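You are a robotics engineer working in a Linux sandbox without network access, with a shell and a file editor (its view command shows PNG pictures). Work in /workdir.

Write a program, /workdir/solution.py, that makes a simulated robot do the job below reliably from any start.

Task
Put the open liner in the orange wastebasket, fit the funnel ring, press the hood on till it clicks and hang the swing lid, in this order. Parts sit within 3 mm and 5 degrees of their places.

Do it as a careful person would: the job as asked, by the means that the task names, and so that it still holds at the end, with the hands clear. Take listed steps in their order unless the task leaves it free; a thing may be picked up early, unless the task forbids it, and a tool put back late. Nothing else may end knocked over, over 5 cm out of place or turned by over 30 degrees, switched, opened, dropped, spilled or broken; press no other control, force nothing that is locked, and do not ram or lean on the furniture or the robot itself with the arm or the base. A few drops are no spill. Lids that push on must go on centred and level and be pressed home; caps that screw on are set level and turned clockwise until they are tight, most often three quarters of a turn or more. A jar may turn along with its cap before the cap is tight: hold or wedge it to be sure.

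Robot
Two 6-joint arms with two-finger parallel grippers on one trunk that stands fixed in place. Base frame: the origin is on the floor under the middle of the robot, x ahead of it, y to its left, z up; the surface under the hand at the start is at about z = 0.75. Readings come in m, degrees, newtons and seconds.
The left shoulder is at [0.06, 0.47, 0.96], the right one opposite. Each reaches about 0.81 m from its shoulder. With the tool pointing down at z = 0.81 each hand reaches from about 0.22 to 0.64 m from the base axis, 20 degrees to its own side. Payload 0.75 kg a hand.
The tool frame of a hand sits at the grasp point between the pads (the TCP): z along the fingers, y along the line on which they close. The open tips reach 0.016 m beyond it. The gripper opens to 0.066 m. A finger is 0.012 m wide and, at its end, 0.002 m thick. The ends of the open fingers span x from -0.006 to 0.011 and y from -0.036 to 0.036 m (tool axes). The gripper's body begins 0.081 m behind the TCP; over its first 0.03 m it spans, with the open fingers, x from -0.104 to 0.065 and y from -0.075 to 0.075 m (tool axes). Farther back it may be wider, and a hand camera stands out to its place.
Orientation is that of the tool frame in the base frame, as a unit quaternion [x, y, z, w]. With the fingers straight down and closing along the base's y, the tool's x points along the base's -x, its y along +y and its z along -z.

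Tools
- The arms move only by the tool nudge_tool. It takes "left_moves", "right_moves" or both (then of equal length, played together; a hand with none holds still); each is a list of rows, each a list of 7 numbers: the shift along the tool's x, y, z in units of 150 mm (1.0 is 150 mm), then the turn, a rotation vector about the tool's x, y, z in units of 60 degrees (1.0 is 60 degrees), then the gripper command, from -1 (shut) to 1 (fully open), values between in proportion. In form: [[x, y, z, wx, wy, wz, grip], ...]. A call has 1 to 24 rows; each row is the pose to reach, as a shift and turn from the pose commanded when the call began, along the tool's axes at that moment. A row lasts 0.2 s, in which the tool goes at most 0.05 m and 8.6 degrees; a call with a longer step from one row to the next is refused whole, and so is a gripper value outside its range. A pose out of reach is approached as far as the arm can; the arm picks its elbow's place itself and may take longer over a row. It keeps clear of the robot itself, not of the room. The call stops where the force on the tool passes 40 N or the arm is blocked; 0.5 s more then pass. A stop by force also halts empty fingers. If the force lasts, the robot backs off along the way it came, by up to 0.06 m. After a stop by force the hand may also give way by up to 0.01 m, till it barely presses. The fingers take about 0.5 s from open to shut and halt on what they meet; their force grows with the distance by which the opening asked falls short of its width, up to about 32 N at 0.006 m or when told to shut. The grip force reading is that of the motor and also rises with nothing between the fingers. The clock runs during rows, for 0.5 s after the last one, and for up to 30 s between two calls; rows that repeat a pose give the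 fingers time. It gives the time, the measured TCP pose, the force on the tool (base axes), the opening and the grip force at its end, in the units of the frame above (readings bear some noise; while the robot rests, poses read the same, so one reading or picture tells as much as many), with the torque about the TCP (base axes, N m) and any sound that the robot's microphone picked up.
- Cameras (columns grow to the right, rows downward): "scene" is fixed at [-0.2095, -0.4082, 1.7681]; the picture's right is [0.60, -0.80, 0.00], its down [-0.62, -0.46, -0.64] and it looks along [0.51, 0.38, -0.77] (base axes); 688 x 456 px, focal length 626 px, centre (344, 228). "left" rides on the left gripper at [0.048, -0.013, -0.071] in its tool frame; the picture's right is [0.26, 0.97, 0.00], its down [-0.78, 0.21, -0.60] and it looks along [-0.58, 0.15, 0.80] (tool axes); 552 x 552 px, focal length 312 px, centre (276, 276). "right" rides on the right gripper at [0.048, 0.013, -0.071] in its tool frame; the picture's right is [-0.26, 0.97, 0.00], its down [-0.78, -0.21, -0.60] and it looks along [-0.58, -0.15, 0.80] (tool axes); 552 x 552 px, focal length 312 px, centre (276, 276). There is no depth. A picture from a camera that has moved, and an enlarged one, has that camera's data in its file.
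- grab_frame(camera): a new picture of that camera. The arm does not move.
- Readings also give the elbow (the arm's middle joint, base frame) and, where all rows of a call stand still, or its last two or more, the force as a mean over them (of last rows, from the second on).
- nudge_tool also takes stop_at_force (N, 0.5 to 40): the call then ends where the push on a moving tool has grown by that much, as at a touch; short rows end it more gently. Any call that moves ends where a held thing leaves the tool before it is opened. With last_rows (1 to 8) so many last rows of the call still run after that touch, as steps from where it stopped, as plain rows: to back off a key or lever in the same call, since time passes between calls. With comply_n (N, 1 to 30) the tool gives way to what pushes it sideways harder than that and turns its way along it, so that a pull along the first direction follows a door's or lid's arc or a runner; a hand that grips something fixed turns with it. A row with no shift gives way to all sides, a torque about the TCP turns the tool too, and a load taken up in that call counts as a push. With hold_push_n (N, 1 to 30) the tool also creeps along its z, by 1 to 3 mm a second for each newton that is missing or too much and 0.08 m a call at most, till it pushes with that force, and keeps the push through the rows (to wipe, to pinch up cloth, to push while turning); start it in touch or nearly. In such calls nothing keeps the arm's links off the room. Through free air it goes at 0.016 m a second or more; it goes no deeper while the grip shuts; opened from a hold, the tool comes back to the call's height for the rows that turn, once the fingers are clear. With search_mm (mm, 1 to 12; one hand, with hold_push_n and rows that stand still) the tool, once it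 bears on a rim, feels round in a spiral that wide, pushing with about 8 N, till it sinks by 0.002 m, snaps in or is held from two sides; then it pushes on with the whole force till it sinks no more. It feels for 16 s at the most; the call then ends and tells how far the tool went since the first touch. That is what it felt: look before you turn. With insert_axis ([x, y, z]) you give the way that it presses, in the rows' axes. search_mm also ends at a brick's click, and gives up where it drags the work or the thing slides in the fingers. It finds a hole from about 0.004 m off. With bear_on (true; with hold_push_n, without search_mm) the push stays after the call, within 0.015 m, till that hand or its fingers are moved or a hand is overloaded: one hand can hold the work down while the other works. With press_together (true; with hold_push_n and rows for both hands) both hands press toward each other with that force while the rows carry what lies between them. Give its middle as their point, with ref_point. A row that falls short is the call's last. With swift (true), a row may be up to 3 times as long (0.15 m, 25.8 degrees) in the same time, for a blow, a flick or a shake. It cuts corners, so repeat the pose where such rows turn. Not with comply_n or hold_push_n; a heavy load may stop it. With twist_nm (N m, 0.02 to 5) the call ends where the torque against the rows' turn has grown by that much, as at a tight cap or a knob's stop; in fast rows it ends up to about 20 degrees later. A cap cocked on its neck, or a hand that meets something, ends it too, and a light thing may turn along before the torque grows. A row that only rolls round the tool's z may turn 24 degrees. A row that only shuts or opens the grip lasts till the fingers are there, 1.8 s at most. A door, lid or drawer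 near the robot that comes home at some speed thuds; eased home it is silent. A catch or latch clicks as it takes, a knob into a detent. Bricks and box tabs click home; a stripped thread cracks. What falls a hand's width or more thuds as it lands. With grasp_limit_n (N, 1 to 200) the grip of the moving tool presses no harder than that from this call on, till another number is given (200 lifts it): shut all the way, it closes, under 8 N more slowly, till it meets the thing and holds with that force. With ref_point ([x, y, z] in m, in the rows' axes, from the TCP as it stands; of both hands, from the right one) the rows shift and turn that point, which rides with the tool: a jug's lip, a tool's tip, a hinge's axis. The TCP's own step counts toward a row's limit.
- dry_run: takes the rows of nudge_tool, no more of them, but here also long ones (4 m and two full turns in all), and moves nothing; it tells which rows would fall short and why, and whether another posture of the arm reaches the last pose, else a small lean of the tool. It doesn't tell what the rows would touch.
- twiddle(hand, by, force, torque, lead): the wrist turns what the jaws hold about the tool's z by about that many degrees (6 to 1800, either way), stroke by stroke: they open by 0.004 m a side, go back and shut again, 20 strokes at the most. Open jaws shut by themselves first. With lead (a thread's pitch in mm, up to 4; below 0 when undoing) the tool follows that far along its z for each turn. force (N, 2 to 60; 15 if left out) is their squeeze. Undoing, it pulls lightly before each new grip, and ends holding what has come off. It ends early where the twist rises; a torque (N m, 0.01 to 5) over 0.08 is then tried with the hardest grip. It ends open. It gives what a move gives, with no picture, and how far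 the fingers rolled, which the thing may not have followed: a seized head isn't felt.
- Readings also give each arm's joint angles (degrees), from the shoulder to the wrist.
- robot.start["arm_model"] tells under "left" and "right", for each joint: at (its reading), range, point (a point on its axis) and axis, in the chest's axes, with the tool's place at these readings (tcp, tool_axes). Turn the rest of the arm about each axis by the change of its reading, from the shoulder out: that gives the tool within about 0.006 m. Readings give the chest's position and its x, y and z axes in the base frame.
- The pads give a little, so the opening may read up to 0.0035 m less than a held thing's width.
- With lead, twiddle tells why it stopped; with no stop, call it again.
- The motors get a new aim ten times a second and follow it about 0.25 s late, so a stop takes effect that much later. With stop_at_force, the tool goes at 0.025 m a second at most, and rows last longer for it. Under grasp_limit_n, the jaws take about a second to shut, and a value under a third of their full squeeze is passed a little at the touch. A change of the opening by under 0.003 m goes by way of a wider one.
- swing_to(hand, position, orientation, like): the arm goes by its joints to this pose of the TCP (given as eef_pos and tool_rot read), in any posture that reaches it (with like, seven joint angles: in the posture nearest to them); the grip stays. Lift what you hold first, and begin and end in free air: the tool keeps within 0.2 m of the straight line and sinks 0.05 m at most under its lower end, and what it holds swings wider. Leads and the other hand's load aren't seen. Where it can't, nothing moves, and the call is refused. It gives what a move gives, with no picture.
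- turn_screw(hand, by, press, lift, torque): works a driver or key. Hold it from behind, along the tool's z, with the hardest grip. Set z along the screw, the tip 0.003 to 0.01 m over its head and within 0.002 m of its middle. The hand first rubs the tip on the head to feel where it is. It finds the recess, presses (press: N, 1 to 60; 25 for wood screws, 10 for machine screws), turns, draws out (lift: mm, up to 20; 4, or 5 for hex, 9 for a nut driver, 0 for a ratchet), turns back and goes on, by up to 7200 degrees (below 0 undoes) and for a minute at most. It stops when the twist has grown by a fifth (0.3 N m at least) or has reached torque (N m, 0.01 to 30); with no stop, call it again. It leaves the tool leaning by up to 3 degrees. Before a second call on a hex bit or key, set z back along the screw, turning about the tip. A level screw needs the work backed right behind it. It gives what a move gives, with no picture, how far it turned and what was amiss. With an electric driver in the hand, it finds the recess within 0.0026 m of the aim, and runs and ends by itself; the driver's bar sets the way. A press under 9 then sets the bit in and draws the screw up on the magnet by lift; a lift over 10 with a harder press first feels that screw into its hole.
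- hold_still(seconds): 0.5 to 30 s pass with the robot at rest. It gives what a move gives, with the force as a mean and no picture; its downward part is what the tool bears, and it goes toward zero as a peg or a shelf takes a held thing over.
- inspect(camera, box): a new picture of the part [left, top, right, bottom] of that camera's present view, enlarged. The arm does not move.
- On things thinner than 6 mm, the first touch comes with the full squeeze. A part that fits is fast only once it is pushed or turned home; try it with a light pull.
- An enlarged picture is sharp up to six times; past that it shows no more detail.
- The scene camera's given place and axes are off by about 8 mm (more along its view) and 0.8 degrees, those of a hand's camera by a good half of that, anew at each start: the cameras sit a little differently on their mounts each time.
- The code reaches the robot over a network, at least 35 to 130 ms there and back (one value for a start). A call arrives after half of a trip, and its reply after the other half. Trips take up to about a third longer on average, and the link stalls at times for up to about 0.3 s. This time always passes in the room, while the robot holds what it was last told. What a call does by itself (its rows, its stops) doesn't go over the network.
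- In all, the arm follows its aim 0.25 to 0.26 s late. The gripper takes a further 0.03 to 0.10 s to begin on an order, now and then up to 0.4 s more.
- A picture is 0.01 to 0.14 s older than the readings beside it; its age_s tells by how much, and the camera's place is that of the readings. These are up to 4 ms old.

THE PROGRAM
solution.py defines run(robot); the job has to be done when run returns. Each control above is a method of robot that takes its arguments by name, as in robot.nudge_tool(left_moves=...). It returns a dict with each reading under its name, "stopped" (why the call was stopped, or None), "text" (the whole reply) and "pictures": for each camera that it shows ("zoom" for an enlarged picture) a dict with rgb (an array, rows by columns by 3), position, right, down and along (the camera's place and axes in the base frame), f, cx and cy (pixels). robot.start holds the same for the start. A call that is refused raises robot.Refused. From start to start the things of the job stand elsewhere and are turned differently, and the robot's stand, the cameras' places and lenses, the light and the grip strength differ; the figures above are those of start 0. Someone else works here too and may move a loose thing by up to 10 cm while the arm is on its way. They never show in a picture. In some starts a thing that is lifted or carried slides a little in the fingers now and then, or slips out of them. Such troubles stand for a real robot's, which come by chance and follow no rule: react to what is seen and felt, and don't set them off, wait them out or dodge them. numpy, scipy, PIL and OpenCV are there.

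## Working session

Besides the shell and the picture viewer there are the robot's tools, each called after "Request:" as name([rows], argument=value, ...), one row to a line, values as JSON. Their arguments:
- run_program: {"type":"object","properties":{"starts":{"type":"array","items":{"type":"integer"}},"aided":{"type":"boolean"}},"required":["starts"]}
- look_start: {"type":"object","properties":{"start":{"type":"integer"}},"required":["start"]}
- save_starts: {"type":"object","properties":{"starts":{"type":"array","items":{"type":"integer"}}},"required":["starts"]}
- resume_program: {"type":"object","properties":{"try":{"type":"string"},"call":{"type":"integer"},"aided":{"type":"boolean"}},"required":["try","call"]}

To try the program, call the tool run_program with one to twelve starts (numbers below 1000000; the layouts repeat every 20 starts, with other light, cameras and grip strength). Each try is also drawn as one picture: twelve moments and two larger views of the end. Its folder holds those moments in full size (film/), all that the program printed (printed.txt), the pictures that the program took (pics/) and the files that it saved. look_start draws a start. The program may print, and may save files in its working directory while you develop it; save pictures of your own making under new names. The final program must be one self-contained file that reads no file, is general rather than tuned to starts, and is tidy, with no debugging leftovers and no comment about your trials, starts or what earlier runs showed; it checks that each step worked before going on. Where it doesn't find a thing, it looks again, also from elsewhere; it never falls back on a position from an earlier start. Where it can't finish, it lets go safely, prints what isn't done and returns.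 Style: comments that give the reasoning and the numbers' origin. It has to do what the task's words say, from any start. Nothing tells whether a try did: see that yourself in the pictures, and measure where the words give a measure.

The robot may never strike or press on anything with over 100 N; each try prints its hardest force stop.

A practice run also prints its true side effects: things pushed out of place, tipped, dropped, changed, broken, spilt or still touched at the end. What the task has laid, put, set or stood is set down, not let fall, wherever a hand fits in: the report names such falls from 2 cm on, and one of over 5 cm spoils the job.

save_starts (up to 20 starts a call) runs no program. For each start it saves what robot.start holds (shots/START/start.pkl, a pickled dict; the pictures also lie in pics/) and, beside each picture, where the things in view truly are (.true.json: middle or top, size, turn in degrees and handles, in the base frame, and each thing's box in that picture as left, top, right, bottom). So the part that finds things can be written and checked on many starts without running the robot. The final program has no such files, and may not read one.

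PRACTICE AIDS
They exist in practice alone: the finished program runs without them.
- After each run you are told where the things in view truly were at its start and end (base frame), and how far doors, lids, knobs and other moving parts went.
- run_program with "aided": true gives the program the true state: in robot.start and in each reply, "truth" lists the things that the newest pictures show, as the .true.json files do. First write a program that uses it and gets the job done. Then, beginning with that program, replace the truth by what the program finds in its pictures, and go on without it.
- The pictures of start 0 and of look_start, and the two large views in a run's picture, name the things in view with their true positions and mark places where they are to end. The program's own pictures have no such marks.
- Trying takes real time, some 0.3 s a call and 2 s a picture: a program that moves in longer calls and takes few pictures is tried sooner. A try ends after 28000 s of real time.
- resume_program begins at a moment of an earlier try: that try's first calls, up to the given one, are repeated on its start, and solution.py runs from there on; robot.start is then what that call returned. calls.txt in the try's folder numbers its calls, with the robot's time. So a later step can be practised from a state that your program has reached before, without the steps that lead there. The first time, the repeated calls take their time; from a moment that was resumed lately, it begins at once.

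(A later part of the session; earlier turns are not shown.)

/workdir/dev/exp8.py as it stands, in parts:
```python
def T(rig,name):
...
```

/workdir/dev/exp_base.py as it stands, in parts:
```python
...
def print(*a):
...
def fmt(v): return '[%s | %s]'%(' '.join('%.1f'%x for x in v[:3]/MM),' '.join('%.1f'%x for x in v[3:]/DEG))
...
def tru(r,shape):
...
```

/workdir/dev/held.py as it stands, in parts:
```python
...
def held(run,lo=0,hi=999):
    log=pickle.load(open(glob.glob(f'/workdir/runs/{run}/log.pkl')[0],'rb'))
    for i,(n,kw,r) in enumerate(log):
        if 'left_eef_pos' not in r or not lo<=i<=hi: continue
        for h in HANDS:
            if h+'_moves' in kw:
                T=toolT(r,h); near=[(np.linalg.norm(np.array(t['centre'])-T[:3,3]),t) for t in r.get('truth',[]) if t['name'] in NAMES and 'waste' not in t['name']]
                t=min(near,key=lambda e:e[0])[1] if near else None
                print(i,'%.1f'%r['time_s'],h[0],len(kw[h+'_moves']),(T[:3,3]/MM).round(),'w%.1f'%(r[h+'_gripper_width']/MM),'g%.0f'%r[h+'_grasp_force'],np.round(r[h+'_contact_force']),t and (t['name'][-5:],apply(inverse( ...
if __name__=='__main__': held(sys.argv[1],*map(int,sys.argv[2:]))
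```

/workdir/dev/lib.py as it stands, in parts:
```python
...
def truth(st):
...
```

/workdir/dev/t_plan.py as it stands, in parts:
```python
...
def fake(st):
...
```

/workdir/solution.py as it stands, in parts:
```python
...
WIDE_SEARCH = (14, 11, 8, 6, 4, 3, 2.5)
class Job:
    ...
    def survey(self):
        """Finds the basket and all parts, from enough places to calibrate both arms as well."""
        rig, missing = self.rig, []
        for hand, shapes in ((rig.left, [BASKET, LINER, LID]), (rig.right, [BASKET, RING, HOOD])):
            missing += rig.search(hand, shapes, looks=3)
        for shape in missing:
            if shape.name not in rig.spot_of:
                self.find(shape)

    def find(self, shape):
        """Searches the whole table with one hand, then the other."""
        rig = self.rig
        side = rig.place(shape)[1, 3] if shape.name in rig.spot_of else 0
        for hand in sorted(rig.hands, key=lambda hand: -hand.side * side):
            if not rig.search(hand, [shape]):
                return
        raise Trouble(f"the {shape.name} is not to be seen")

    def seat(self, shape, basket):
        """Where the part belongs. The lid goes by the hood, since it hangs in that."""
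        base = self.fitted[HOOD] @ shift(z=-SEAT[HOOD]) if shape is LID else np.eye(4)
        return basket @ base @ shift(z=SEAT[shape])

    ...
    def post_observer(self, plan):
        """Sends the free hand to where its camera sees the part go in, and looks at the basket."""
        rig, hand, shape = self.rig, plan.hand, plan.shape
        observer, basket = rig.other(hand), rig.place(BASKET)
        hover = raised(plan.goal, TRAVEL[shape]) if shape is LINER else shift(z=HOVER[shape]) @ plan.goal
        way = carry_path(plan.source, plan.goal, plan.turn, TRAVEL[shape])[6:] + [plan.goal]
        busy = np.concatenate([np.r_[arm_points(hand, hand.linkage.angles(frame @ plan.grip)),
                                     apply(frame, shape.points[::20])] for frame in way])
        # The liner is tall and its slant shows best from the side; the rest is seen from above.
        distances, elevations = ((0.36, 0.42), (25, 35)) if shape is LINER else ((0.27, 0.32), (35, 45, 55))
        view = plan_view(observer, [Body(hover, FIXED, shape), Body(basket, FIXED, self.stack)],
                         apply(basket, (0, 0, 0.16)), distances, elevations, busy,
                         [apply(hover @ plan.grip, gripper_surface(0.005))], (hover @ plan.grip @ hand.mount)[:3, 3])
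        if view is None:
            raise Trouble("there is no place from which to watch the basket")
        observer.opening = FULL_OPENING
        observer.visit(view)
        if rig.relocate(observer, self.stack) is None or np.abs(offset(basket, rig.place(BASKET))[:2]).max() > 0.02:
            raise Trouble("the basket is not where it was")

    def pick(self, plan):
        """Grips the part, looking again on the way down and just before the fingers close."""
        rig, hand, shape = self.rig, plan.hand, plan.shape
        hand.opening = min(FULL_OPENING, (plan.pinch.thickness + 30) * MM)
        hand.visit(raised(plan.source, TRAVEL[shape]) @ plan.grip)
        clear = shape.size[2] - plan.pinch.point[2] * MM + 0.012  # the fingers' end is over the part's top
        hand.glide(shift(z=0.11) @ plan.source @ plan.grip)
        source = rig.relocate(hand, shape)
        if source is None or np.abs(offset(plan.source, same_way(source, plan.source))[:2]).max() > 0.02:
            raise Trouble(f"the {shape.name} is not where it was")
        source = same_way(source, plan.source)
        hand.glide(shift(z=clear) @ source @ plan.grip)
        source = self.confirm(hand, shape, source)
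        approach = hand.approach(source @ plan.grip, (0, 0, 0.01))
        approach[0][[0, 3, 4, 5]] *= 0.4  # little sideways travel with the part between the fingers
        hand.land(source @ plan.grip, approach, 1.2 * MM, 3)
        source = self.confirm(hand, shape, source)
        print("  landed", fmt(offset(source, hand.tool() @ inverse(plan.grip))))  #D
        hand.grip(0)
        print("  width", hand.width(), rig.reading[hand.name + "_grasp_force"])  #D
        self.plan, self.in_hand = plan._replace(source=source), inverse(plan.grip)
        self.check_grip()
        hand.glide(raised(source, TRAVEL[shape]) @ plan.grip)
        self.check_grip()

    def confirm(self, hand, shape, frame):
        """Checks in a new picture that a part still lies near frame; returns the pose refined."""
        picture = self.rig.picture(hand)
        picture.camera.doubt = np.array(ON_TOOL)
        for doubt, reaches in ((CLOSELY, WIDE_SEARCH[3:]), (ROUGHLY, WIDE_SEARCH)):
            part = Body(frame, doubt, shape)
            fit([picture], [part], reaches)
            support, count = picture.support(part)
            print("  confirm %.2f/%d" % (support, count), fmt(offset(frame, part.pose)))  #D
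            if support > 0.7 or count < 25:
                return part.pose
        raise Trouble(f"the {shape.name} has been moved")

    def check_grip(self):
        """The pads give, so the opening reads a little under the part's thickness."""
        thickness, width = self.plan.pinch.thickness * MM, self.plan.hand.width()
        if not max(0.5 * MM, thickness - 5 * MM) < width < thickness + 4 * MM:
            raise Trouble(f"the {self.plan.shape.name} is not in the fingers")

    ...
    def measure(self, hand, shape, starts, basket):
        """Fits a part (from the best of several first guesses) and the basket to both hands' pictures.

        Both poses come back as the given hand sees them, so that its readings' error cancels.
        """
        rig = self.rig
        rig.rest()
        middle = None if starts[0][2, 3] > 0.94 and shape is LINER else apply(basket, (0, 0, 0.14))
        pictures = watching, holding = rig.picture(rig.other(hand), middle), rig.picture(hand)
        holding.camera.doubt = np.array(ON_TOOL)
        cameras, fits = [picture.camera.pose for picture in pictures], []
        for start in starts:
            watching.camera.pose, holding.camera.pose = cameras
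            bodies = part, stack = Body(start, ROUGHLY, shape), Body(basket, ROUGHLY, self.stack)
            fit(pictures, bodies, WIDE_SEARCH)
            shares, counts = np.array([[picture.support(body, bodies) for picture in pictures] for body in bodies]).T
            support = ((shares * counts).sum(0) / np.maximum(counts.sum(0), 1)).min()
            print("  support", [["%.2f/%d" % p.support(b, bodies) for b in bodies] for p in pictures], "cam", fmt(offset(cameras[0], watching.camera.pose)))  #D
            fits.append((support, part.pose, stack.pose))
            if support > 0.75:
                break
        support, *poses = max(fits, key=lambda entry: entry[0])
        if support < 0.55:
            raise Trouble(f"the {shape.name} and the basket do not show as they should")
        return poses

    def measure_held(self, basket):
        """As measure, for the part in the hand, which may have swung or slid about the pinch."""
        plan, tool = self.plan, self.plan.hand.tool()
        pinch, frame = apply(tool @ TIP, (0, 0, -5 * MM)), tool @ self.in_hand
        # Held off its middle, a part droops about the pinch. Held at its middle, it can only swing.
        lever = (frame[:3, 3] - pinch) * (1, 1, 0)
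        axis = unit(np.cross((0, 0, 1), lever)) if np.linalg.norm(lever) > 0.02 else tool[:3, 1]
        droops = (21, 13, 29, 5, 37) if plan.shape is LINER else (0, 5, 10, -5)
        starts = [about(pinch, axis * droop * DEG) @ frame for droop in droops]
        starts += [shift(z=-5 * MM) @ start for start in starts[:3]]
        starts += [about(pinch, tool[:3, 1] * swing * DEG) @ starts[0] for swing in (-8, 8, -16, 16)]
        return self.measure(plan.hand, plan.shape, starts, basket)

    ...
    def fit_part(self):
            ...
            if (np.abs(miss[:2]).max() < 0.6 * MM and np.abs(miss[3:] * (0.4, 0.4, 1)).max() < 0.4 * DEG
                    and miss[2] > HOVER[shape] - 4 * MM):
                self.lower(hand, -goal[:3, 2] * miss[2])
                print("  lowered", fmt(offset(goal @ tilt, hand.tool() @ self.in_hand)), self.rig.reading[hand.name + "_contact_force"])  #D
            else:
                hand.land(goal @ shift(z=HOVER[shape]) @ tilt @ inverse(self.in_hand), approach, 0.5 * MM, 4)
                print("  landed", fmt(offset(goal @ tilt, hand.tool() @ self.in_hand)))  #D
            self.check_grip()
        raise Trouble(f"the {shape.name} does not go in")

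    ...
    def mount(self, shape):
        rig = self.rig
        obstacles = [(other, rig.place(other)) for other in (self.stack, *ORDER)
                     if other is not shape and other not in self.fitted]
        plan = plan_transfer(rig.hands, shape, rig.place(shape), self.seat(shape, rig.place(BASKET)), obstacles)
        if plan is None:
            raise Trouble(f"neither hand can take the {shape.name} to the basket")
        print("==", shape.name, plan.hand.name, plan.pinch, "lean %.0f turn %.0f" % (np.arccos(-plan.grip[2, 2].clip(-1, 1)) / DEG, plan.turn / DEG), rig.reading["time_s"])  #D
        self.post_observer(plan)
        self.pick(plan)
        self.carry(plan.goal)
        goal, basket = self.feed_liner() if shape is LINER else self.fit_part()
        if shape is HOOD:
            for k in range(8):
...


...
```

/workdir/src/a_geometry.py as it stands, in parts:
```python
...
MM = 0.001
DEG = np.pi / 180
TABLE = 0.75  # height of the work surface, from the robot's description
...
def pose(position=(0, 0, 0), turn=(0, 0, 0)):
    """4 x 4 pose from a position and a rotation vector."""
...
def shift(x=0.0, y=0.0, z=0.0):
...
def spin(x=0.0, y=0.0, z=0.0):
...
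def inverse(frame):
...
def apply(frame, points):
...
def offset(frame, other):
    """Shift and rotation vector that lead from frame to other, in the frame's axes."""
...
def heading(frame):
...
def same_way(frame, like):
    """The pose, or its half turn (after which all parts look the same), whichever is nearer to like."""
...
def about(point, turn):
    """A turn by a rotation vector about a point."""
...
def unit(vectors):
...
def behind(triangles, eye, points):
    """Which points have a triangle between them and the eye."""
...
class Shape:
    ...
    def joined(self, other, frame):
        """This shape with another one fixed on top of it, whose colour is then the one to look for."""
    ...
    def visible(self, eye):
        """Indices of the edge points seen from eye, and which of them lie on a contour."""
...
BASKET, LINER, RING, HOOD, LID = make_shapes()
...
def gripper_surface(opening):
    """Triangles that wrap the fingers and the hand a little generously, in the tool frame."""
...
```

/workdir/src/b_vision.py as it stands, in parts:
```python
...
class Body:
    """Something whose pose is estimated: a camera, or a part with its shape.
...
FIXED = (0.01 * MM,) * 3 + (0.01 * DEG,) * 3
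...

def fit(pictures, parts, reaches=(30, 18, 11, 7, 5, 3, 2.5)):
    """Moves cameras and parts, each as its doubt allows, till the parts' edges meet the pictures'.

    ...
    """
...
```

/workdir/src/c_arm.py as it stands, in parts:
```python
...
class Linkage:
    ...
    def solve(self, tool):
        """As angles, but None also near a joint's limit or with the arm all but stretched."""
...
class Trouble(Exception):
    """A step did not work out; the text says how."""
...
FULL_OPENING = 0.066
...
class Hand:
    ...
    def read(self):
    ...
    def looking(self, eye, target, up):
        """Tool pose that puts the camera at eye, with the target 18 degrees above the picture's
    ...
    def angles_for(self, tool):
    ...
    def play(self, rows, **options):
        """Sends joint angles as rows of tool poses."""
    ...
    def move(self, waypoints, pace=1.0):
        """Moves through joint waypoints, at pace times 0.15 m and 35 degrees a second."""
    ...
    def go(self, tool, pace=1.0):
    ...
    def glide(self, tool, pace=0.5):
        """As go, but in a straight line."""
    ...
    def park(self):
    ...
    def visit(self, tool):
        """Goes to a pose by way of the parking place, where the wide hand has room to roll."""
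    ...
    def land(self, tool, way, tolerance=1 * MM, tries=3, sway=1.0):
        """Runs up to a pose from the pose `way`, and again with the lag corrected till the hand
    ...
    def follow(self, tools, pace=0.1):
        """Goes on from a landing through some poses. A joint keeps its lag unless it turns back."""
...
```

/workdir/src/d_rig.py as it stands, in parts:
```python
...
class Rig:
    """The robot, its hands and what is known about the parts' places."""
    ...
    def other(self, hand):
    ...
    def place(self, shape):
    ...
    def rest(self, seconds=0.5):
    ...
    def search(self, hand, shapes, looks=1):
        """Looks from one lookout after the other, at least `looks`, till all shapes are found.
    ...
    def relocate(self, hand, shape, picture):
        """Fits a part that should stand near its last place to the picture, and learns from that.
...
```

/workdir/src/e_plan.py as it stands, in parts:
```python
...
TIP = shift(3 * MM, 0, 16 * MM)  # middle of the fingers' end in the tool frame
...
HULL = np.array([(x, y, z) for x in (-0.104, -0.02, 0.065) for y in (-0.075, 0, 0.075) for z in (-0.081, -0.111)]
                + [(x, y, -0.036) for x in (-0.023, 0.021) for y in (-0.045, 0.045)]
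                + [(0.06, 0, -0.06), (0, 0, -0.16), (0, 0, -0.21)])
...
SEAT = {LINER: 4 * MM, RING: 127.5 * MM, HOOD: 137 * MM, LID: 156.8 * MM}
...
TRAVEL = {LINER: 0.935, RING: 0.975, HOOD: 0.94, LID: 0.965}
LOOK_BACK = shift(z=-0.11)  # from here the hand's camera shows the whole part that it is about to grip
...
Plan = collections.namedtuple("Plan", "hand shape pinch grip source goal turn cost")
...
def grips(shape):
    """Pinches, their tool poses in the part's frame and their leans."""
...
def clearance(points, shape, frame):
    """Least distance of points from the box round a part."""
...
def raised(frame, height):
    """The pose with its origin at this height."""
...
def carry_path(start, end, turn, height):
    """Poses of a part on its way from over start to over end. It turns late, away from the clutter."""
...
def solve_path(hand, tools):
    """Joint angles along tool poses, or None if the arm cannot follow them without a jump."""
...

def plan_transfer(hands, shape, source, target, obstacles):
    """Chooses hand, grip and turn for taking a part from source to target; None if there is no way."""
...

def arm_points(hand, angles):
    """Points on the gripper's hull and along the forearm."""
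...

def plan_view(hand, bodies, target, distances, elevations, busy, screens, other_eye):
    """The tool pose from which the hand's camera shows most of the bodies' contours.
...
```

```bash
cd /workdir; python3 - <<'E'
p='src/e_plan.py'; s=open(p).read()
a=s.index("def plan_transfer"); b=s.index("def arm_points")
s=s[:a]+'''def crowding(shape, frame, pinch, grip, obstacles):
    """Cost of gripping or releasing a part at frame, for the hand's nearness to other things."""
    tool = frame @ grip
    hull, body = apply(tool, HULL), apply(frame, shape.points[::10])
    tips = apply(tool @ TIP, [(0, side * (pinch.thickness / 2 + 20) * MM, 0) for side in (-1, 1)])
    around = np.r_[hull, tips, apply(tool @ LOOK_BACK, HULL)]
    room = min([hull[:, 2].min() - TABLE] + [
        clearance(around, *other) for other in obstacles if clearance(frame[None, :3, 3], *other) > 0.02])
    # The clutter is behind the parts, so the hand should not jut out beyond its part.
    jut = hull[:, 0].max() - body[:, 0].max() if frame[2, 3] < TABLE + MM else -1
    return max(0, jut + 0.01) / 0.012 + max(0, 0.03 - room) / 0.007 if room > 8 * MM else np.inf


def plan_transfer(hands, shape, source, target, obstacles):
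    """Chooses hand, grip and turn for taking a part from source to target; None if there is no way."""
    options, height = [], TRAVEL[shape]
    for hand, (pinch, grip, lean) in itertools.product(hands, grips(shape)):
        pick = source @ grip
        ends = solve_path(hand, [pick @ LOOK_BACK, pick, raised(source, height) @ grip])
        for half in (0, np.pi) * (ends is not None):
            goal = target @ spin(z=half)
            over = solve_path(hand, [raised(goal, height) @ grip, goal @ grip])
            # An elbow bent by 28 degrees leaves 2 cm of reach for lining the part up.
            if over is None or over[:, 2].min() < hand.linkage.crank + 28 * DEG:
                continue
            stretch = max(0, 55 * DEG - np.r_[ends, over][:, 2].min())
            grazing = max(0, (pick @ hand.mount)[2, 2] + 0.65)  # the camera should look down on the part
            cost = (pinch.cost + (lean / (22 * DEG)) ** 2 + stretch / (8 * DEG) + 12 * grazing
                    + sum(crowding(shape, frame, pinch, grip, obstacles) for frame in (source, goal)))
            turn = (heading(goal) - heading(source) + np.pi) % (2 * np.pi) - np.pi
            options += [Plan(hand, shape, pinch, grip, source, goal, way, cost + abs(way) / (150 * DEG))
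                        for way in (turn, turn - np.copysign(2 * np.pi, turn)) if cost < np.inf]
    for plan in sorted(options, key=lambda plan: plan.cost):
        path = [source] + carry_path(source, plan.goal, plan.turn, height) + [plan.goal]
        if solve_path(plan.hand, [frame @ plan.grip for frame in path]) is not None:
            return plan
    return None


def plan_route(hands, shape, source, seat, obstacles, spots):
    """The direct transfer to the seat or, if that is much more awkward, one by way of a free spot.

    Returns the list of transfers, empty if there is no way.
    """
    direct = plan_transfer(hands, shape, source, seat, obstacles)
    best = (direct.cost, [direct]) if direct else (np.inf, [])
    regrip = 8  # what a second grip costs
    for (x, y), yaw in itertools.product(spots, np.arange(0, 180, 20) * DEG):
        halt = shift(x, y, TABLE) @ spin(z=yaw)
        if best[0] < regrip + 3 or min(clearance(apply(halt, shape.points), *other) for other in obstacles) < 0.02:
            continue
        second = plan_transfer(hands, shape, halt, seat, obstacles)
        first = second and second.cost + regrip < best[0] and plan_transfer(hands, shape, source, halt, obstacles)
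        if first and first.cost + second.cost + regrip < best[0]:
            best = (first.cost + second.cost + regrip, [first, second])
    return best[1]


'''+s[b:]
a=s.index("def plan_view")
s=s[:a]+'''def plan_view(hand, bodies, target, elevations, busy, screens, other_eye):
    """The tool pose from which the hand's camera shows most of the bodies' contours, or None.

    The hand keeps clear of the busy points; screens are triangles that hide things. A view at
    right angles to that from other_eye is preferred, since each camera judges depth poorly.
    """
    options = []
    for azimuth, elevation, distance, up in itertools.product(
            range(0, 360, 15), range(25, 66, 10), (0.28, 0.33, 0.39, 0.46), (1, -1)):
        eye = (shift(*target) @ spin(z=azimuth * DEG) @ spin(y=-elevation * DEG) @ shift(x=distance))[:3, 3]
        tool = hand.looking(eye, target, (0, 0, up))
        angles = hand.linkage.solve(tool)
        if angles is None or abs(angles[3]) > 100 * DEG:
            continue
        points = arm_points(hand, angles)
        room = np.linalg.norm(points[:, None] - busy, axis=2).min()
        # Behind the basket stand tall things; in front of it nothing is higher than 0.97 m.
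        if points[:, 2].min() < 0.99 or points[points[:, 2] < 1.1, 0].max(initial=0) > target[0] + 0.03 or room < 0.07:
            continue
        square = np.linalg.norm(np.cross(unit(eye - target), unit(other_eye - target)))
        steep = max(0, elevations[0] - elevation, elevation - elevations[1])
        options.append((0.5 * square - 2.5 * distance + 5 * min(room, 0.11) - 0.1 * abs(angles[3]) - steep / 40, tool))

    def merit(option):
        tool = option[1]
        camera, shares = tool @ hand.mount, []
        hiding = np.concatenate([*screens, apply(tool, gripper_surface(FULL_OPENING))])
        for body in bodies:
            index, contour = body.shape.visible((inverse(body.pose) @ camera)[:3, 3])
            rim = apply(body.pose, body.shape.points[index[contour]][::4])
            seen = apply(inverse(camera), rim)
            others = [apply(other.pose, other.shape.triangles) for other in bodies if other is not body]
            inside = (np.abs(seen[:, :2]) < 0.8 * seen[:, 2:]).all(1)
            shares.append((inside & ~behind(np.concatenate([hiding, *others]), camera[:3, 3], rim)).mean())
        return option[0] + np.average(np.log(np.add(shares, 0.05)), weights=(2, 1))

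    return max(sorted(options, key=lambda option: -option[0])[:25], key=merit, default=(0, None))[1]
'''
open(p,'w').write(s)
E
cat > src/f_job.py <<'E'


# ---------------------------------------------------------------- how the parts go in

def tipped(pivot, rise_x, rise_y):
    """A tilt about a low point (mm) that makes a part rise by these angles (degrees) along x and y."""
    return about(np.multiply(pivot, MM), np.array([rise_y, -rise_x, 0]) * DEG)


def way_in(shape, side, droop):
    """The poses, relative to its seat, through which a part goes in; it is lined up at the first.

    The arms are good to about 2 mm, the hood's and the lid's fits to 1.5 and 1.1 mm. So these
    go in tilted: the low end dips in with room to spare and slides up to its wall, which leaves
    the whole play for the high end. Should it slide too far, the light basket gives way.
    `side` has the signs (x, y) of the low end.
    """
    x, y = side
    if shape is LINER:
        # It is let go 4 mm short of the floor, where the outer finger still clears the basket's rim.
        steps = [((0, 0, height), np.eye(4)) for height in (163, 25, 4)]
    elif shape is RING:
        # The far edge is set on the rim; the near one follows till the finger under it nears the rim.
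        low, last = (tipped((75 * x, 62.5 * y, 22.5), -x * angle, -y * angle) for angle in (droop, 6.5 if y else 5.5))
        steps = [((2 * x, 2 * y, 9), low), ((x, y, -1), low), ((0, 0, -1), last)]
    elif shape is HOOD:
        # The skirt is 15.5 mm deep, and the tilt lifts the next corners by 10.5 mm.
        low = tipped((76.5 * x, 64 * y, 0), -4 * x, -4.8 * y)
        steps = [((10 * x, 10 * y, 22), low), ((-2 * x, -2 * y, 6), low), ((-2 * x, -2 * y, 5), np.eye(4))]
    else:
        # The lid's ends meet the gables from 15 mm over the seat on; the tilt lifts one end by 12 mm.
        low = tipped((58.2 * x, 0, 22), -6 * x, 0)
        steps = [((-8 * x, 0, 21), low), ((1.8 * x, 0, 5), low), ((1.2 * x, 0, 1), np.eye(4))]
    return [shift(*np.multiply(step, MM)) @ tilt for step, tilt in steps]


# ---------------------------------------------------------------- the job

ORDER = (LINER, RING, HOOD, LID)
CLOSELY = (2 * MM,) * 3 + (0.7 * DEG,) * 3
ROUGHLY = (5 * MM,) * 3 + (3 * DEG,) * 3
ON_TOOL = (0.3 * MM,) * 3 + (0.1 * DEG,) * 3  # a camera in the frame of its own hand
UNTOUCHED = (0.5 * MM, 0.5 * MM, 0.2 * MM, 0.1 * DEG, 0.1 * DEG, 0.2 * DEG)
NUDGED = (3 * MM, 3 * MM, 0.3 * MM, 0.3 * DEG, 0.3 * DEG, 1.5 * DEG)
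NEAR_SEARCH = (11, 7, 5, 3, 2.5)


class Job:
    def __init__(self, robot):
        self.rig = Rig(robot)
        self.stack = BASKET  # the basket with all that is fitted to it, as one shape
        self.fitted = {}  # shape -> pose in the basket's frame
        self.plan = None  # of the part that is in a hand
        self.in_hand = None  # that part's pose in the tool frame
        self.observer = None  # the hand that watches the basket
        self.lens = self.basket = None  # the poses of its camera and, as seen by that, of the basket

    # ------------------------------------------------------------ finding

    def survey(self):
        """Finds the basket and all parts, from enough places to calibrate both arms as well."""
        rig, missing = self.rig, []
        for hand, shapes in ((rig.left, [BASKET, LINER, LID]), (rig.right, [BASKET, RING, HOOD])):
            missing += rig.search(hand, shapes, looks=3)
        for shape in missing:
            if shape.name not in rig.spot_of:
                self.find(shape)

    def find(self, shape):
        """Searches the whole table with one hand, then the other."""
        rig = self.rig
        side = rig.place(shape)[1, 3] if shape.name in rig.spot_of else 0
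        for hand in sorted(rig.hands, key=lambda hand: -hand.side * side):
            if not rig.search(hand, [shape]):
                return
        raise Trouble(f"the {shape.name} is not to be seen")

    def seat(self, shape, basket):
        """Where the part belongs. The lid goes by the hood, since it hangs in that."""
        base = self.fitted[HOOD] @ shift(z=-SEAT[HOOD]) if shape is LID else np.eye(4)
        return basket @ base @ shift(z=SEAT[shape])

    def post_observer(self, plan):
        """Sends the free hand to where its camera sees the part go in, and has it fix the basket's pose."""
        rig, hand, shape = self.rig, plan.hand, plan.shape
        self.observer, basket = rig.other(hand), rig.place(BASKET)
        hover = raised(plan.goal, TRAVEL[shape]) if shape is LINER else shift(z=0.02) @ plan.goal
        way = carry_path(plan.source, plan.goal, plan.turn, TRAVEL[shape])[6:] + [plan.goal]
        busy = np.concatenate([np.r_[arm_points(hand, hand.linkage.angles(frame @ plan.grip)),
                                     apply(frame, shape.points[::20])] for frame in way])
        # The liner is tall and its slant shows best from the side; the rest is seen from above.
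        view = plan_view(self.observer, [Body(hover, FIXED, shape), Body(basket, FIXED, self.stack)],
                         apply(basket, (0, 0, 0.19 if shape is LINER else 0.16)), (25, 35) if shape is LINER else (35, 55),
                         busy, [apply(hover @ plan.grip, gripper_surface(0.005))], (hover @ plan.grip @ hand.mount)[:3, 3])
        if view is None:
            raise Trouble("there is no place from which to watch the basket")
        self.observer.opening = FULL_OPENING
        self.observer.visit(view)
        rig.rest(1)
        picture = rig.picture(self.observer, apply(basket, (0, 0, 0.11)))
        seen = rig.relocate(self.observer, self.stack, picture)
        self.basket = rig.place(BASKET)
        self.lens = self.basket @ inverse(seen) @ picture.camera.pose @ inverse(self.observer.tool())

    # ------------------------------------------------------------ fetching

    def pick(self, plan):
        """Grips the part, looking again on the way down and just before the fingers close."""
        rig, hand, shape, source = self.rig, plan.hand, plan.shape, plan.source
        on_table = source[2, 3] < TABLE + MM
        # Under the ring's flange, and between liner and basket, there is little room for a finger.
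        hand.opening = min(FULL_OPENING, (plan.pinch.thickness + (16 if shape is RING else 24)) * MM)
        hand.visit(source @ plan.grip @ LOOK_BACK)
        if on_table:
            source = same_way(rig.relocate(hand, shape, rig.picture(hand)), source)
        hand.glide(source @ plan.grip @ shift(z=-0.035))
        for attempt in range(3):
            found = self.confirm(hand, shape, source)
            if attempt and np.linalg.norm(offset(found @ plan.grip, hand.tool())[:3]) < 2.5 * MM:
                break
            source = found
            hand.land(source @ plan.grip, source @ plan.grip @ shift(z=-0.012), 1.2 * MM, sway=0.4)
        print("  landed", fmt(offset(found @ plan.grip, hand.tool())))  #D
        hand.grip(0)
        print("  width", hand.width(), rig.reading[hand.name + "_grasp_force"])  #D
        self.plan, self.in_hand = plan._replace(source=found), inverse(plan.grip)
        self.check_grip()
        hand.glide(shift(z=0.04) @ hand.tool(), 0.25)
        hand.glide(raised(found, TRAVEL[shape]) @ plan.grip)
        self.check_grip()

    def confirm(self, hand, shape, frame):
        """Checks in a new picture that a part still lies near frame; returns the pose refined."""
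        picture, fits = self.rig.picture(hand), []
        picture.camera.doubt = np.array(ON_TOOL)
        for doubt, reaches in ((CLOSELY, NEAR_SEARCH), (ROUGHLY, WIDE_SEARCH)):
            part = Body(frame, doubt, shape)
            fit([picture], [part], reaches)
            fits.append((*picture.support(part), part.pose))
            print("  confirm %.2f/%d" % fits[-1][:2], fmt(offset(frame, part.pose)))  #D
            if fits[-1][0] > 0.8:
                break
        support, count, found = max(fits, key=lambda entry: entry[0])
        if support < 0.6 and count > 25:
            raise Trouble(f"the {shape.name} has been moved")
        return found if count > 25 else frame

    def check_grip(self):
        """The pads give, so the opening reads a little under the part's thickness."""
        thickness, width = self.plan.pinch.thickness * MM, self.plan.hand.width()
        if not max(0.5 * MM, thickness - 5 * MM) < width < thickness + 4 * MM:
            raise Trouble(f"the {self.plan.shape.name} is not in the fingers")

    def carry(self, start, end, turn):
        """Takes the held part from over start to over end, turning the way of turn."""
        plan = self.plan
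        turn += (heading(end) - heading(start) - turn + np.pi) % (2 * np.pi) - np.pi
        plan.hand.move([plan.hand.angles_for(frame @ plan.grip)
                        for frame in carry_path(start, end, turn, TRAVEL[plan.shape])], 0.6)
        self.check_grip()

    def set_down(self, frame):
        """Lowers the held part onto the table and lets it go."""
        plan = self.plan
        plan.hand.glide(shift(z=0.05) @ frame @ plan.grip)
        plan.hand.glide(frame @ plan.grip, 0.15)
        self.release(np.eye(4))

    def release(self, course):
        """Opens the fingers by no more than there is room for, and draws them back along their length."""
        plan, hand = self.plan, self.plan.hand
        hand.grip(hand.width() + {LINER: 4, RING: 7}.get(plan.shape, 12) * MM)
        self.plan = None
        hand.glide(hand.tool() @ course @ shift(z=-0.035) @ inverse(course), 0.15)
        hand.opening += 0.01
        hand.glide(hand.tool() @ shift(z=-0.075))

    # ------------------------------------------------------------ fitting

    def measure(self, shape, starts, basket_doubt):
        """Fits a part, from the best of several first guesses, and the basket to both hands' pictures.

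        The observer has not moved since it saw the basket uncovered, so its view is the reference.
        """
        rig = self.rig
        rig.rest()
        middle = apply(starts[0], (0, 0, shape.size[2] / 2)) * 0.6 + apply(self.basket, (0, 0, 0.1)) * 0.4
        pictures = watching, holding = (rig.picture(self.observer, middle, 0.125 + 0.4 * max(0, middle[2] - 0.9)),
                                        rig.picture(rig.other(self.observer)))
        cameras, fits = (self.lens @ self.observer.tool(), holding.camera.pose), []
        watching.camera.doubt = np.array(FIXED)
        for start in starts:
            watching.camera.pose, holding.camera.pose = cameras
            bodies = part, stack = Body(start, ROUGHLY, shape), Body(self.basket, basket_doubt, self.stack)
            fit(pictures, bodies)
            shares, counts = np.array([[picture.support(body, bodies) for picture in pictures] for body in bodies]).T
            support = ((shares * counts).sum(0) / np.maximum(counts.sum(0), 1)).min()
            print("  support", [["%.2f/%d" % p.support(b, bodies) for b in bodies] for p in pictures], "cam", fmt(offset(cameras[1], holding.camera.pose)), "basket", fmt(offset(self.basket, stack.pose)))  #D
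            fits.append((support, part.pose, stack.pose))
            if support > 0.8:
                break
        support, frame, basket = max(fits, key=lambda entry: entry[0])
        if support < 0.55:
            raise Trouble(f"the {shape.name} and the basket do not show as they should")
        self.basket = basket
        return frame

    def measure_held(self, basket_doubt=UNTOUCHED):
        """As measure, for the part in the hand, which may have swung or slid about the pinch."""
        plan, tool = self.plan, self.plan.hand.tool()
        pinch, frame = apply(tool @ TIP, (0, 0, -8 * MM)), tool @ self.in_hand
        # Held off its middle, a part droops about the pinch. Held at its middle, it can only swing.
        lever = (frame[:3, 3] - pinch) * (1, 1, 0)
        axis = unit(np.cross((0, 0, 1), lever)) if np.linalg.norm(lever) > 0.02 else tool[:3, 1]
        starts = [about(pinch, axis * droop * DEG) @ frame for droop in (0, 7, -7, 14, 21)]
        starts += [shift(z=-6 * MM) @ start for start in starts[:2]]
        starts += [about(pinch, tool[:3, 1] * swing * DEG) @ frame for swing in (-10, 10, -20, 20)]
        held = self.measure(plan.shape, starts, basket_doubt)
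        self.in_hand = inverse(plan.hand.tool()) @ held
        print("  in hand", fmt(offset(inverse(plan.grip), self.in_hand)), "at", fmt(offset(same_way(self.seat(plan.shape, self.basket), held), held)), plan.hand.width()); tru(self.rig.reading, plan.shape)  #D
        return held

    def tools_in(self):
        """The seat, the held part's poses on its way in, and the tool poses that bring it there."""
        plan, shape, tool = self.plan, self.plan.shape, self.plan.hand.tool()
        held = tool @ self.in_hand
        seat = same_way(self.seat(shape, self.basket), held)
        across = np.array([plan.pinch.closing == 0, plan.pinch.closing == 90])
        side = np.where((plan.grip @ TIP)[:2, 3] > 0, -1, 1)  # the end away from the fingers
        if shape is HOOD:
            # Its low corner pushes the ring back where that juts out over the rim.
            jut = (inverse(seat) @ self.basket @ self.fitted[RING])[:2, 3]
            side = np.where(np.abs(jut) > 0.7 * MM, np.sign(jut), side)
        droop = np.arcsin(-held[2, :2] @ (side * across)) / DEG
        frames = [seat @ step for step in way_in(shape, side * across if shape is RING else side, max(droop, 7))]
        tools = [frame @ inverse(self.in_hand) for frame in frames]
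        if shape is RING:
            # Its grip is a hinge, so the hand need not turn as the near edge comes down.
            hinge = np.r_[-side * across * (RING.size[:2] - 4.4 * MM), RING.size[2]]
            tools[2] = shift(*apply(frames[2], hinge) - apply(frames[1], hinge)) @ tools[1]
        return seat, frames, tools

    def line_up(self, basket_doubt):
        """Brings the held part to the start of its way in, and corrects that by the pictures."""
        hand = self.plan.hand
        for attempt in range(5):
            held = self.measure_held(basket_doubt if attempt == 0 else UNTOUCHED)
            _, frames, tools = self.tools_in()
            miss = offset(frames[0], held)
            print("  miss", fmt(miss))  #D
            # The demand eases a little from try to try, since the joints' friction sets a limit.
            if attempt and np.abs(miss / ((MM, MM, 1.5 * MM) + (DEG, DEG, 0.6 * DEG))).max() < 1 + attempt / 2:
                return tools
            if self.plan.shape is LINER:
                miss = offset(frames[0], held)
            hand.land(tools[0], shift(*(tools[0] - tools[1])[:3, 3] * 0.012 / np.linalg.norm((tools[0] - tools[1])[:3, 3])) @ tools[0])
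            self.check_grip()
        raise Trouble(f"the {self.plan.shape.name} cannot be lined up")

    def insert(self):
        """Puts the held part in its seat; backs out and tries again if it has caught on an edge."""
        plan, hand, shape = self.plan, self.plan.hand, self.plan.shape
        if shape is RING:
            droop = (54 - plan.pinch.slant) * DEG
            axis = unit(np.cross((plan.grip @ TIP)[:3, 3] * (plan.pinch.closing == 0, plan.pinch.closing == 90, 0), (0, 0, -1)))
            self.in_hand = self.in_hand @ about(apply(plan.grip @ TIP, (0, 0, -0.013)), -axis * droop)
        hand.glide(shift(z=0.012) @ self.tools_in()[2][0])
        for attempt in range(3):
            tools = self.line_up(NUDGED if attempt else UNTOUCHED)
            if shape is LINER:
                hand.follow(tools[1:2], 0.3)
                self.measure_held()
                tools = self.tools_in()[2]
                hand.land(tools[2], shift(z=0.012) @ tools[2], sway=0.4)
            else:
                hand.follow(tools[1:])
            grip = self.in_hand
            if shape is RING:
                self.in_hand = inverse(hand.tool()) @ self.tools_in()[1][2]
            held = self.measure_held(NUDGED)
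            seat, frames, _ = self.tools_in()
            low = apply(inverse(frames[2]) @ held, shape.points)[:, 2] - shape.points[:, 2]
            print("  went in", fmt(offset(frames[2], held)), "highest %.1f" % (low.max() / MM), self.rig.reading[hand.name + "_contact_force"])  #D
            if low.max() < {LINER: 12, RING: 7, HOOD: 6, LID: 5}[shape] * MM:
                return seat
            hand.glide(shift(z=0.01) @ tools[0], 0.2)
            self.in_hand = grip
        raise Trouble(f"the {shape.name} does not go in")

    def press(self):
        """Presses the hood down by its gable, harder step by step, till it clicks."""
        hand = self.plan.hand
        for k in range(8):
            hand.move([hand.aim + hand.angles_for(shift(z=-4 * MM) @ hand.tool()) - hand.read()], 0.1)
            print("  push", self.rig.reading[hand.name + "_contact_force"], self.rig.reading.get("heard")); tru(self.rig.reading, HOOD)  #D
            if self.rig.reading.get("heard"):
                break
        hand.play([hand.read()] * 2)

    def inspect(self, shape, seat):
        """Measures how the part sits; returns its pose in the basket's frame."""
        frame = self.measure(shape, [seat], NUDGED)
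        frame = inverse(self.basket) @ same_way(frame, self.basket)
        print("  sits", fmt(offset(self.seat(shape, np.eye(4)), frame)))  #D
        self.rig.rest(); tru(self.rig.reading, shape)  #D
        return frame

    def mount(self, shape):
        rig = self.rig
        others = [(other, rig.place(other)) for other in (self.stack, *ORDER)
                  if other is not shape and other not in self.fitted]
        spots = [rig.place(other)[:2, 3] for other in (shape, *self.fitted)]
        route = plan_route(rig.hands, shape, rig.place(shape), self.seat(shape, rig.place(BASKET)), others, spots)
        if not route:
            raise Trouble(f"neither hand can take the {shape.name} to the basket")
        print("==", shape.name, [desc(plan) for plan in route], rig.reading["time_s"])  #D
        if len(route) > 1:
            rig.other(route[0].hand).park()
            self.pick(route[0])
            self.carry(self.plan.source, route[0].goal, route[0].turn)
            self.set_down(route[0].goal)
            route[0].hand.park()
            self.find(shape)
            route = [plan_transfer(rig.hands, shape, rig.place(shape), self.seat(shape, rig.place(BASKET)), others)]
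            if route[0] is None:
                raise Trouble(f"neither hand can take the {shape.name} to the basket")
        plan = route[0]
        self.post_observer(plan)
        self.pick(plan)
        self.carry(self.plan.source, same_way(self.seat(shape, self.basket), plan.goal), plan.turn)
        seat = self.insert()
        if shape is HOOD:
            self.press()
        outward = np.sign(plan.grip[2, 1])  # the ring's lower finger leaves along its own back
        self.release(spin(x=-outward * 15 * DEG * (shape is RING)))
        frame = self.inspect(shape, seat)
        self.fitted[shape], self.stack = frame, self.stack.joined(shape, frame)
        plan.hand.park()


def run(robot):
    job = Job(robot)
    job.survey()
    for shape in ORDER:
        for attempt in range(3):
            try:
                job.mount(shape)
                break
            except Trouble as trouble:
                print("TROUBLE", trouble)
                if job.plan and job.plan.hand.width() > 0.5 * MM:
                    return
                job.plan = None
                for hand in job.rig.hands:
                    hand.glide(hand.tool() @ shift(z=-0.04)) if hand.tool()[2, 3] < 0.95 else None
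                    hand.park()
                job.find(shape)
                job.find(job.stack)
        else:
            return
E
sed -i 's/^def fit(pictures, parts, reaches=(30, 18, 11, 7, 5, 3, 2.5)):/def fit(pictures, parts, reaches=WIDE_SEARCH):/; s/^FIXED = \(.*\)$/FIXED = \1\nWIDE_SEARCH = (30, 18, 11, 7, 5, 3, 2.5)/' src/b_vision.py
cat >> dev/exp_base.py <<'E'
def desc(p):
    if p is None: return 'NONE'
    W=spin(z=(p.pinch.closing-90)*DEG)[:3,0]
    return '%s %d,%d/%d l%2.0f t%4.0f c%.0f'%(p.hand.name[0],*p.pinch.point[:2],p.pinch.slant,np.arcsin(abs(p.grip[:3,2]@W))/DEG,p.turn/DEG,p.cost)
E
cat > dev/t_route.py <<'E'
from t_plan import *
for st in range(20):
    rig=fake(st); T=truth(st); out=[]; t=time.time(); job=Job.__new__(Job); job.rig=rig; job.stack=BASKET
    for k,sh in enumerate(ORDER):
        obst=[(o,T[o]) for o in (BASKET,)+ORDER[k+1:]]
        r=plan_route(rig.hands,sh,T[sh],T[BASKET]@shift(z=SEAT[sh]),obst,[T[o][:2,3] for o in ORDER[:k+1]])
        if len(r)!=1 or r[0].cost>11: out.append(sh.name[-5:]+' '+' + '.join(map(desc,r)))
        if r:
            plan=r[-1]; hand=plan.hand; shape=sh; basket=T[BASKET]; ob=rig.other(hand)
            hover = raised(plan.goal, TRAVEL[shape]) if shape is LINER else shift(z=0.02) @ plan.goal
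            way = carry_path(plan.source, plan.goal, plan.turn, TRAVEL[shape])[6:] + [plan.goal]
            busy = np.concatenate([np.r_[arm_points(hand, hand.linkage.angles(frame @ plan.grip)), apply(frame, shape.points[::20])] for frame in way])
            view = plan_view(ob, [Body(hover, FIXED, shape), Body(basket, FIXED, BASKET)], apply(basket, (0, 0, 0.16)), (35, 55), busy, [apply(hover @ plan.grip, gripper_surface(0.005))], (hover @ plan.grip @ hand.mount)[:3, 3])
            if view is None: out.append(sh.name+' NOVIEW')
    print('%2d'%st,' | '.join(out),'%.0fs'%(time.time()-t))
E
cd dev; python3 t_route.py
```

```text
 0  4s
 1  3s
 2 g lid l 0,0/0 l16 t 308 c4 + l 0,0/0 l32 t -30 c5 7s
 3 liner l -24,46/0 l48 t  66 c28 | g lid  5s
 4 liner r -35,46/0 l32 t -95 c14 | g lid l 0,0/0 l40 t  84 c18 9s
 5 liner l 30,46/0 l40 t  39 c16 |  ring r 60,0/40 l16 t  12 c12 | g lid l 0,0/0 l40 t  34 c12 10s
 6 hood r 61,0/0 l 0 t   4 c0 + r 61,0/0 l40 t  31 c4 5s
 7  ring r 65,0/30 l24 t -46 c15 9s
 8  4s
 9  4s
10  4s
11  4s
12  ring r 0,47/40 l16 t -13 c12 16s
13  ring r 0,50/35 l16 t -26 c15 10s
14 g lid l 0,0/0 l48 t -82 c12 6s
15 liner r -39,46/0 l24 t-107 c12 | g lid l 0,0/0 l16 t -64 c4 + r 0,0/0 l40 t -34 c6 8s
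16  4s
17 hood r 61,0/0 l16 t  69 c1 + r 61,0/0 l48 t  20 c8 4s
18 liner l -48,46/0 l16 t -73 c2 + l 48,46/0 l56 t -35 c8 | g lid l 0,0/0 l48 t  67 c16 6s
19  4s
```

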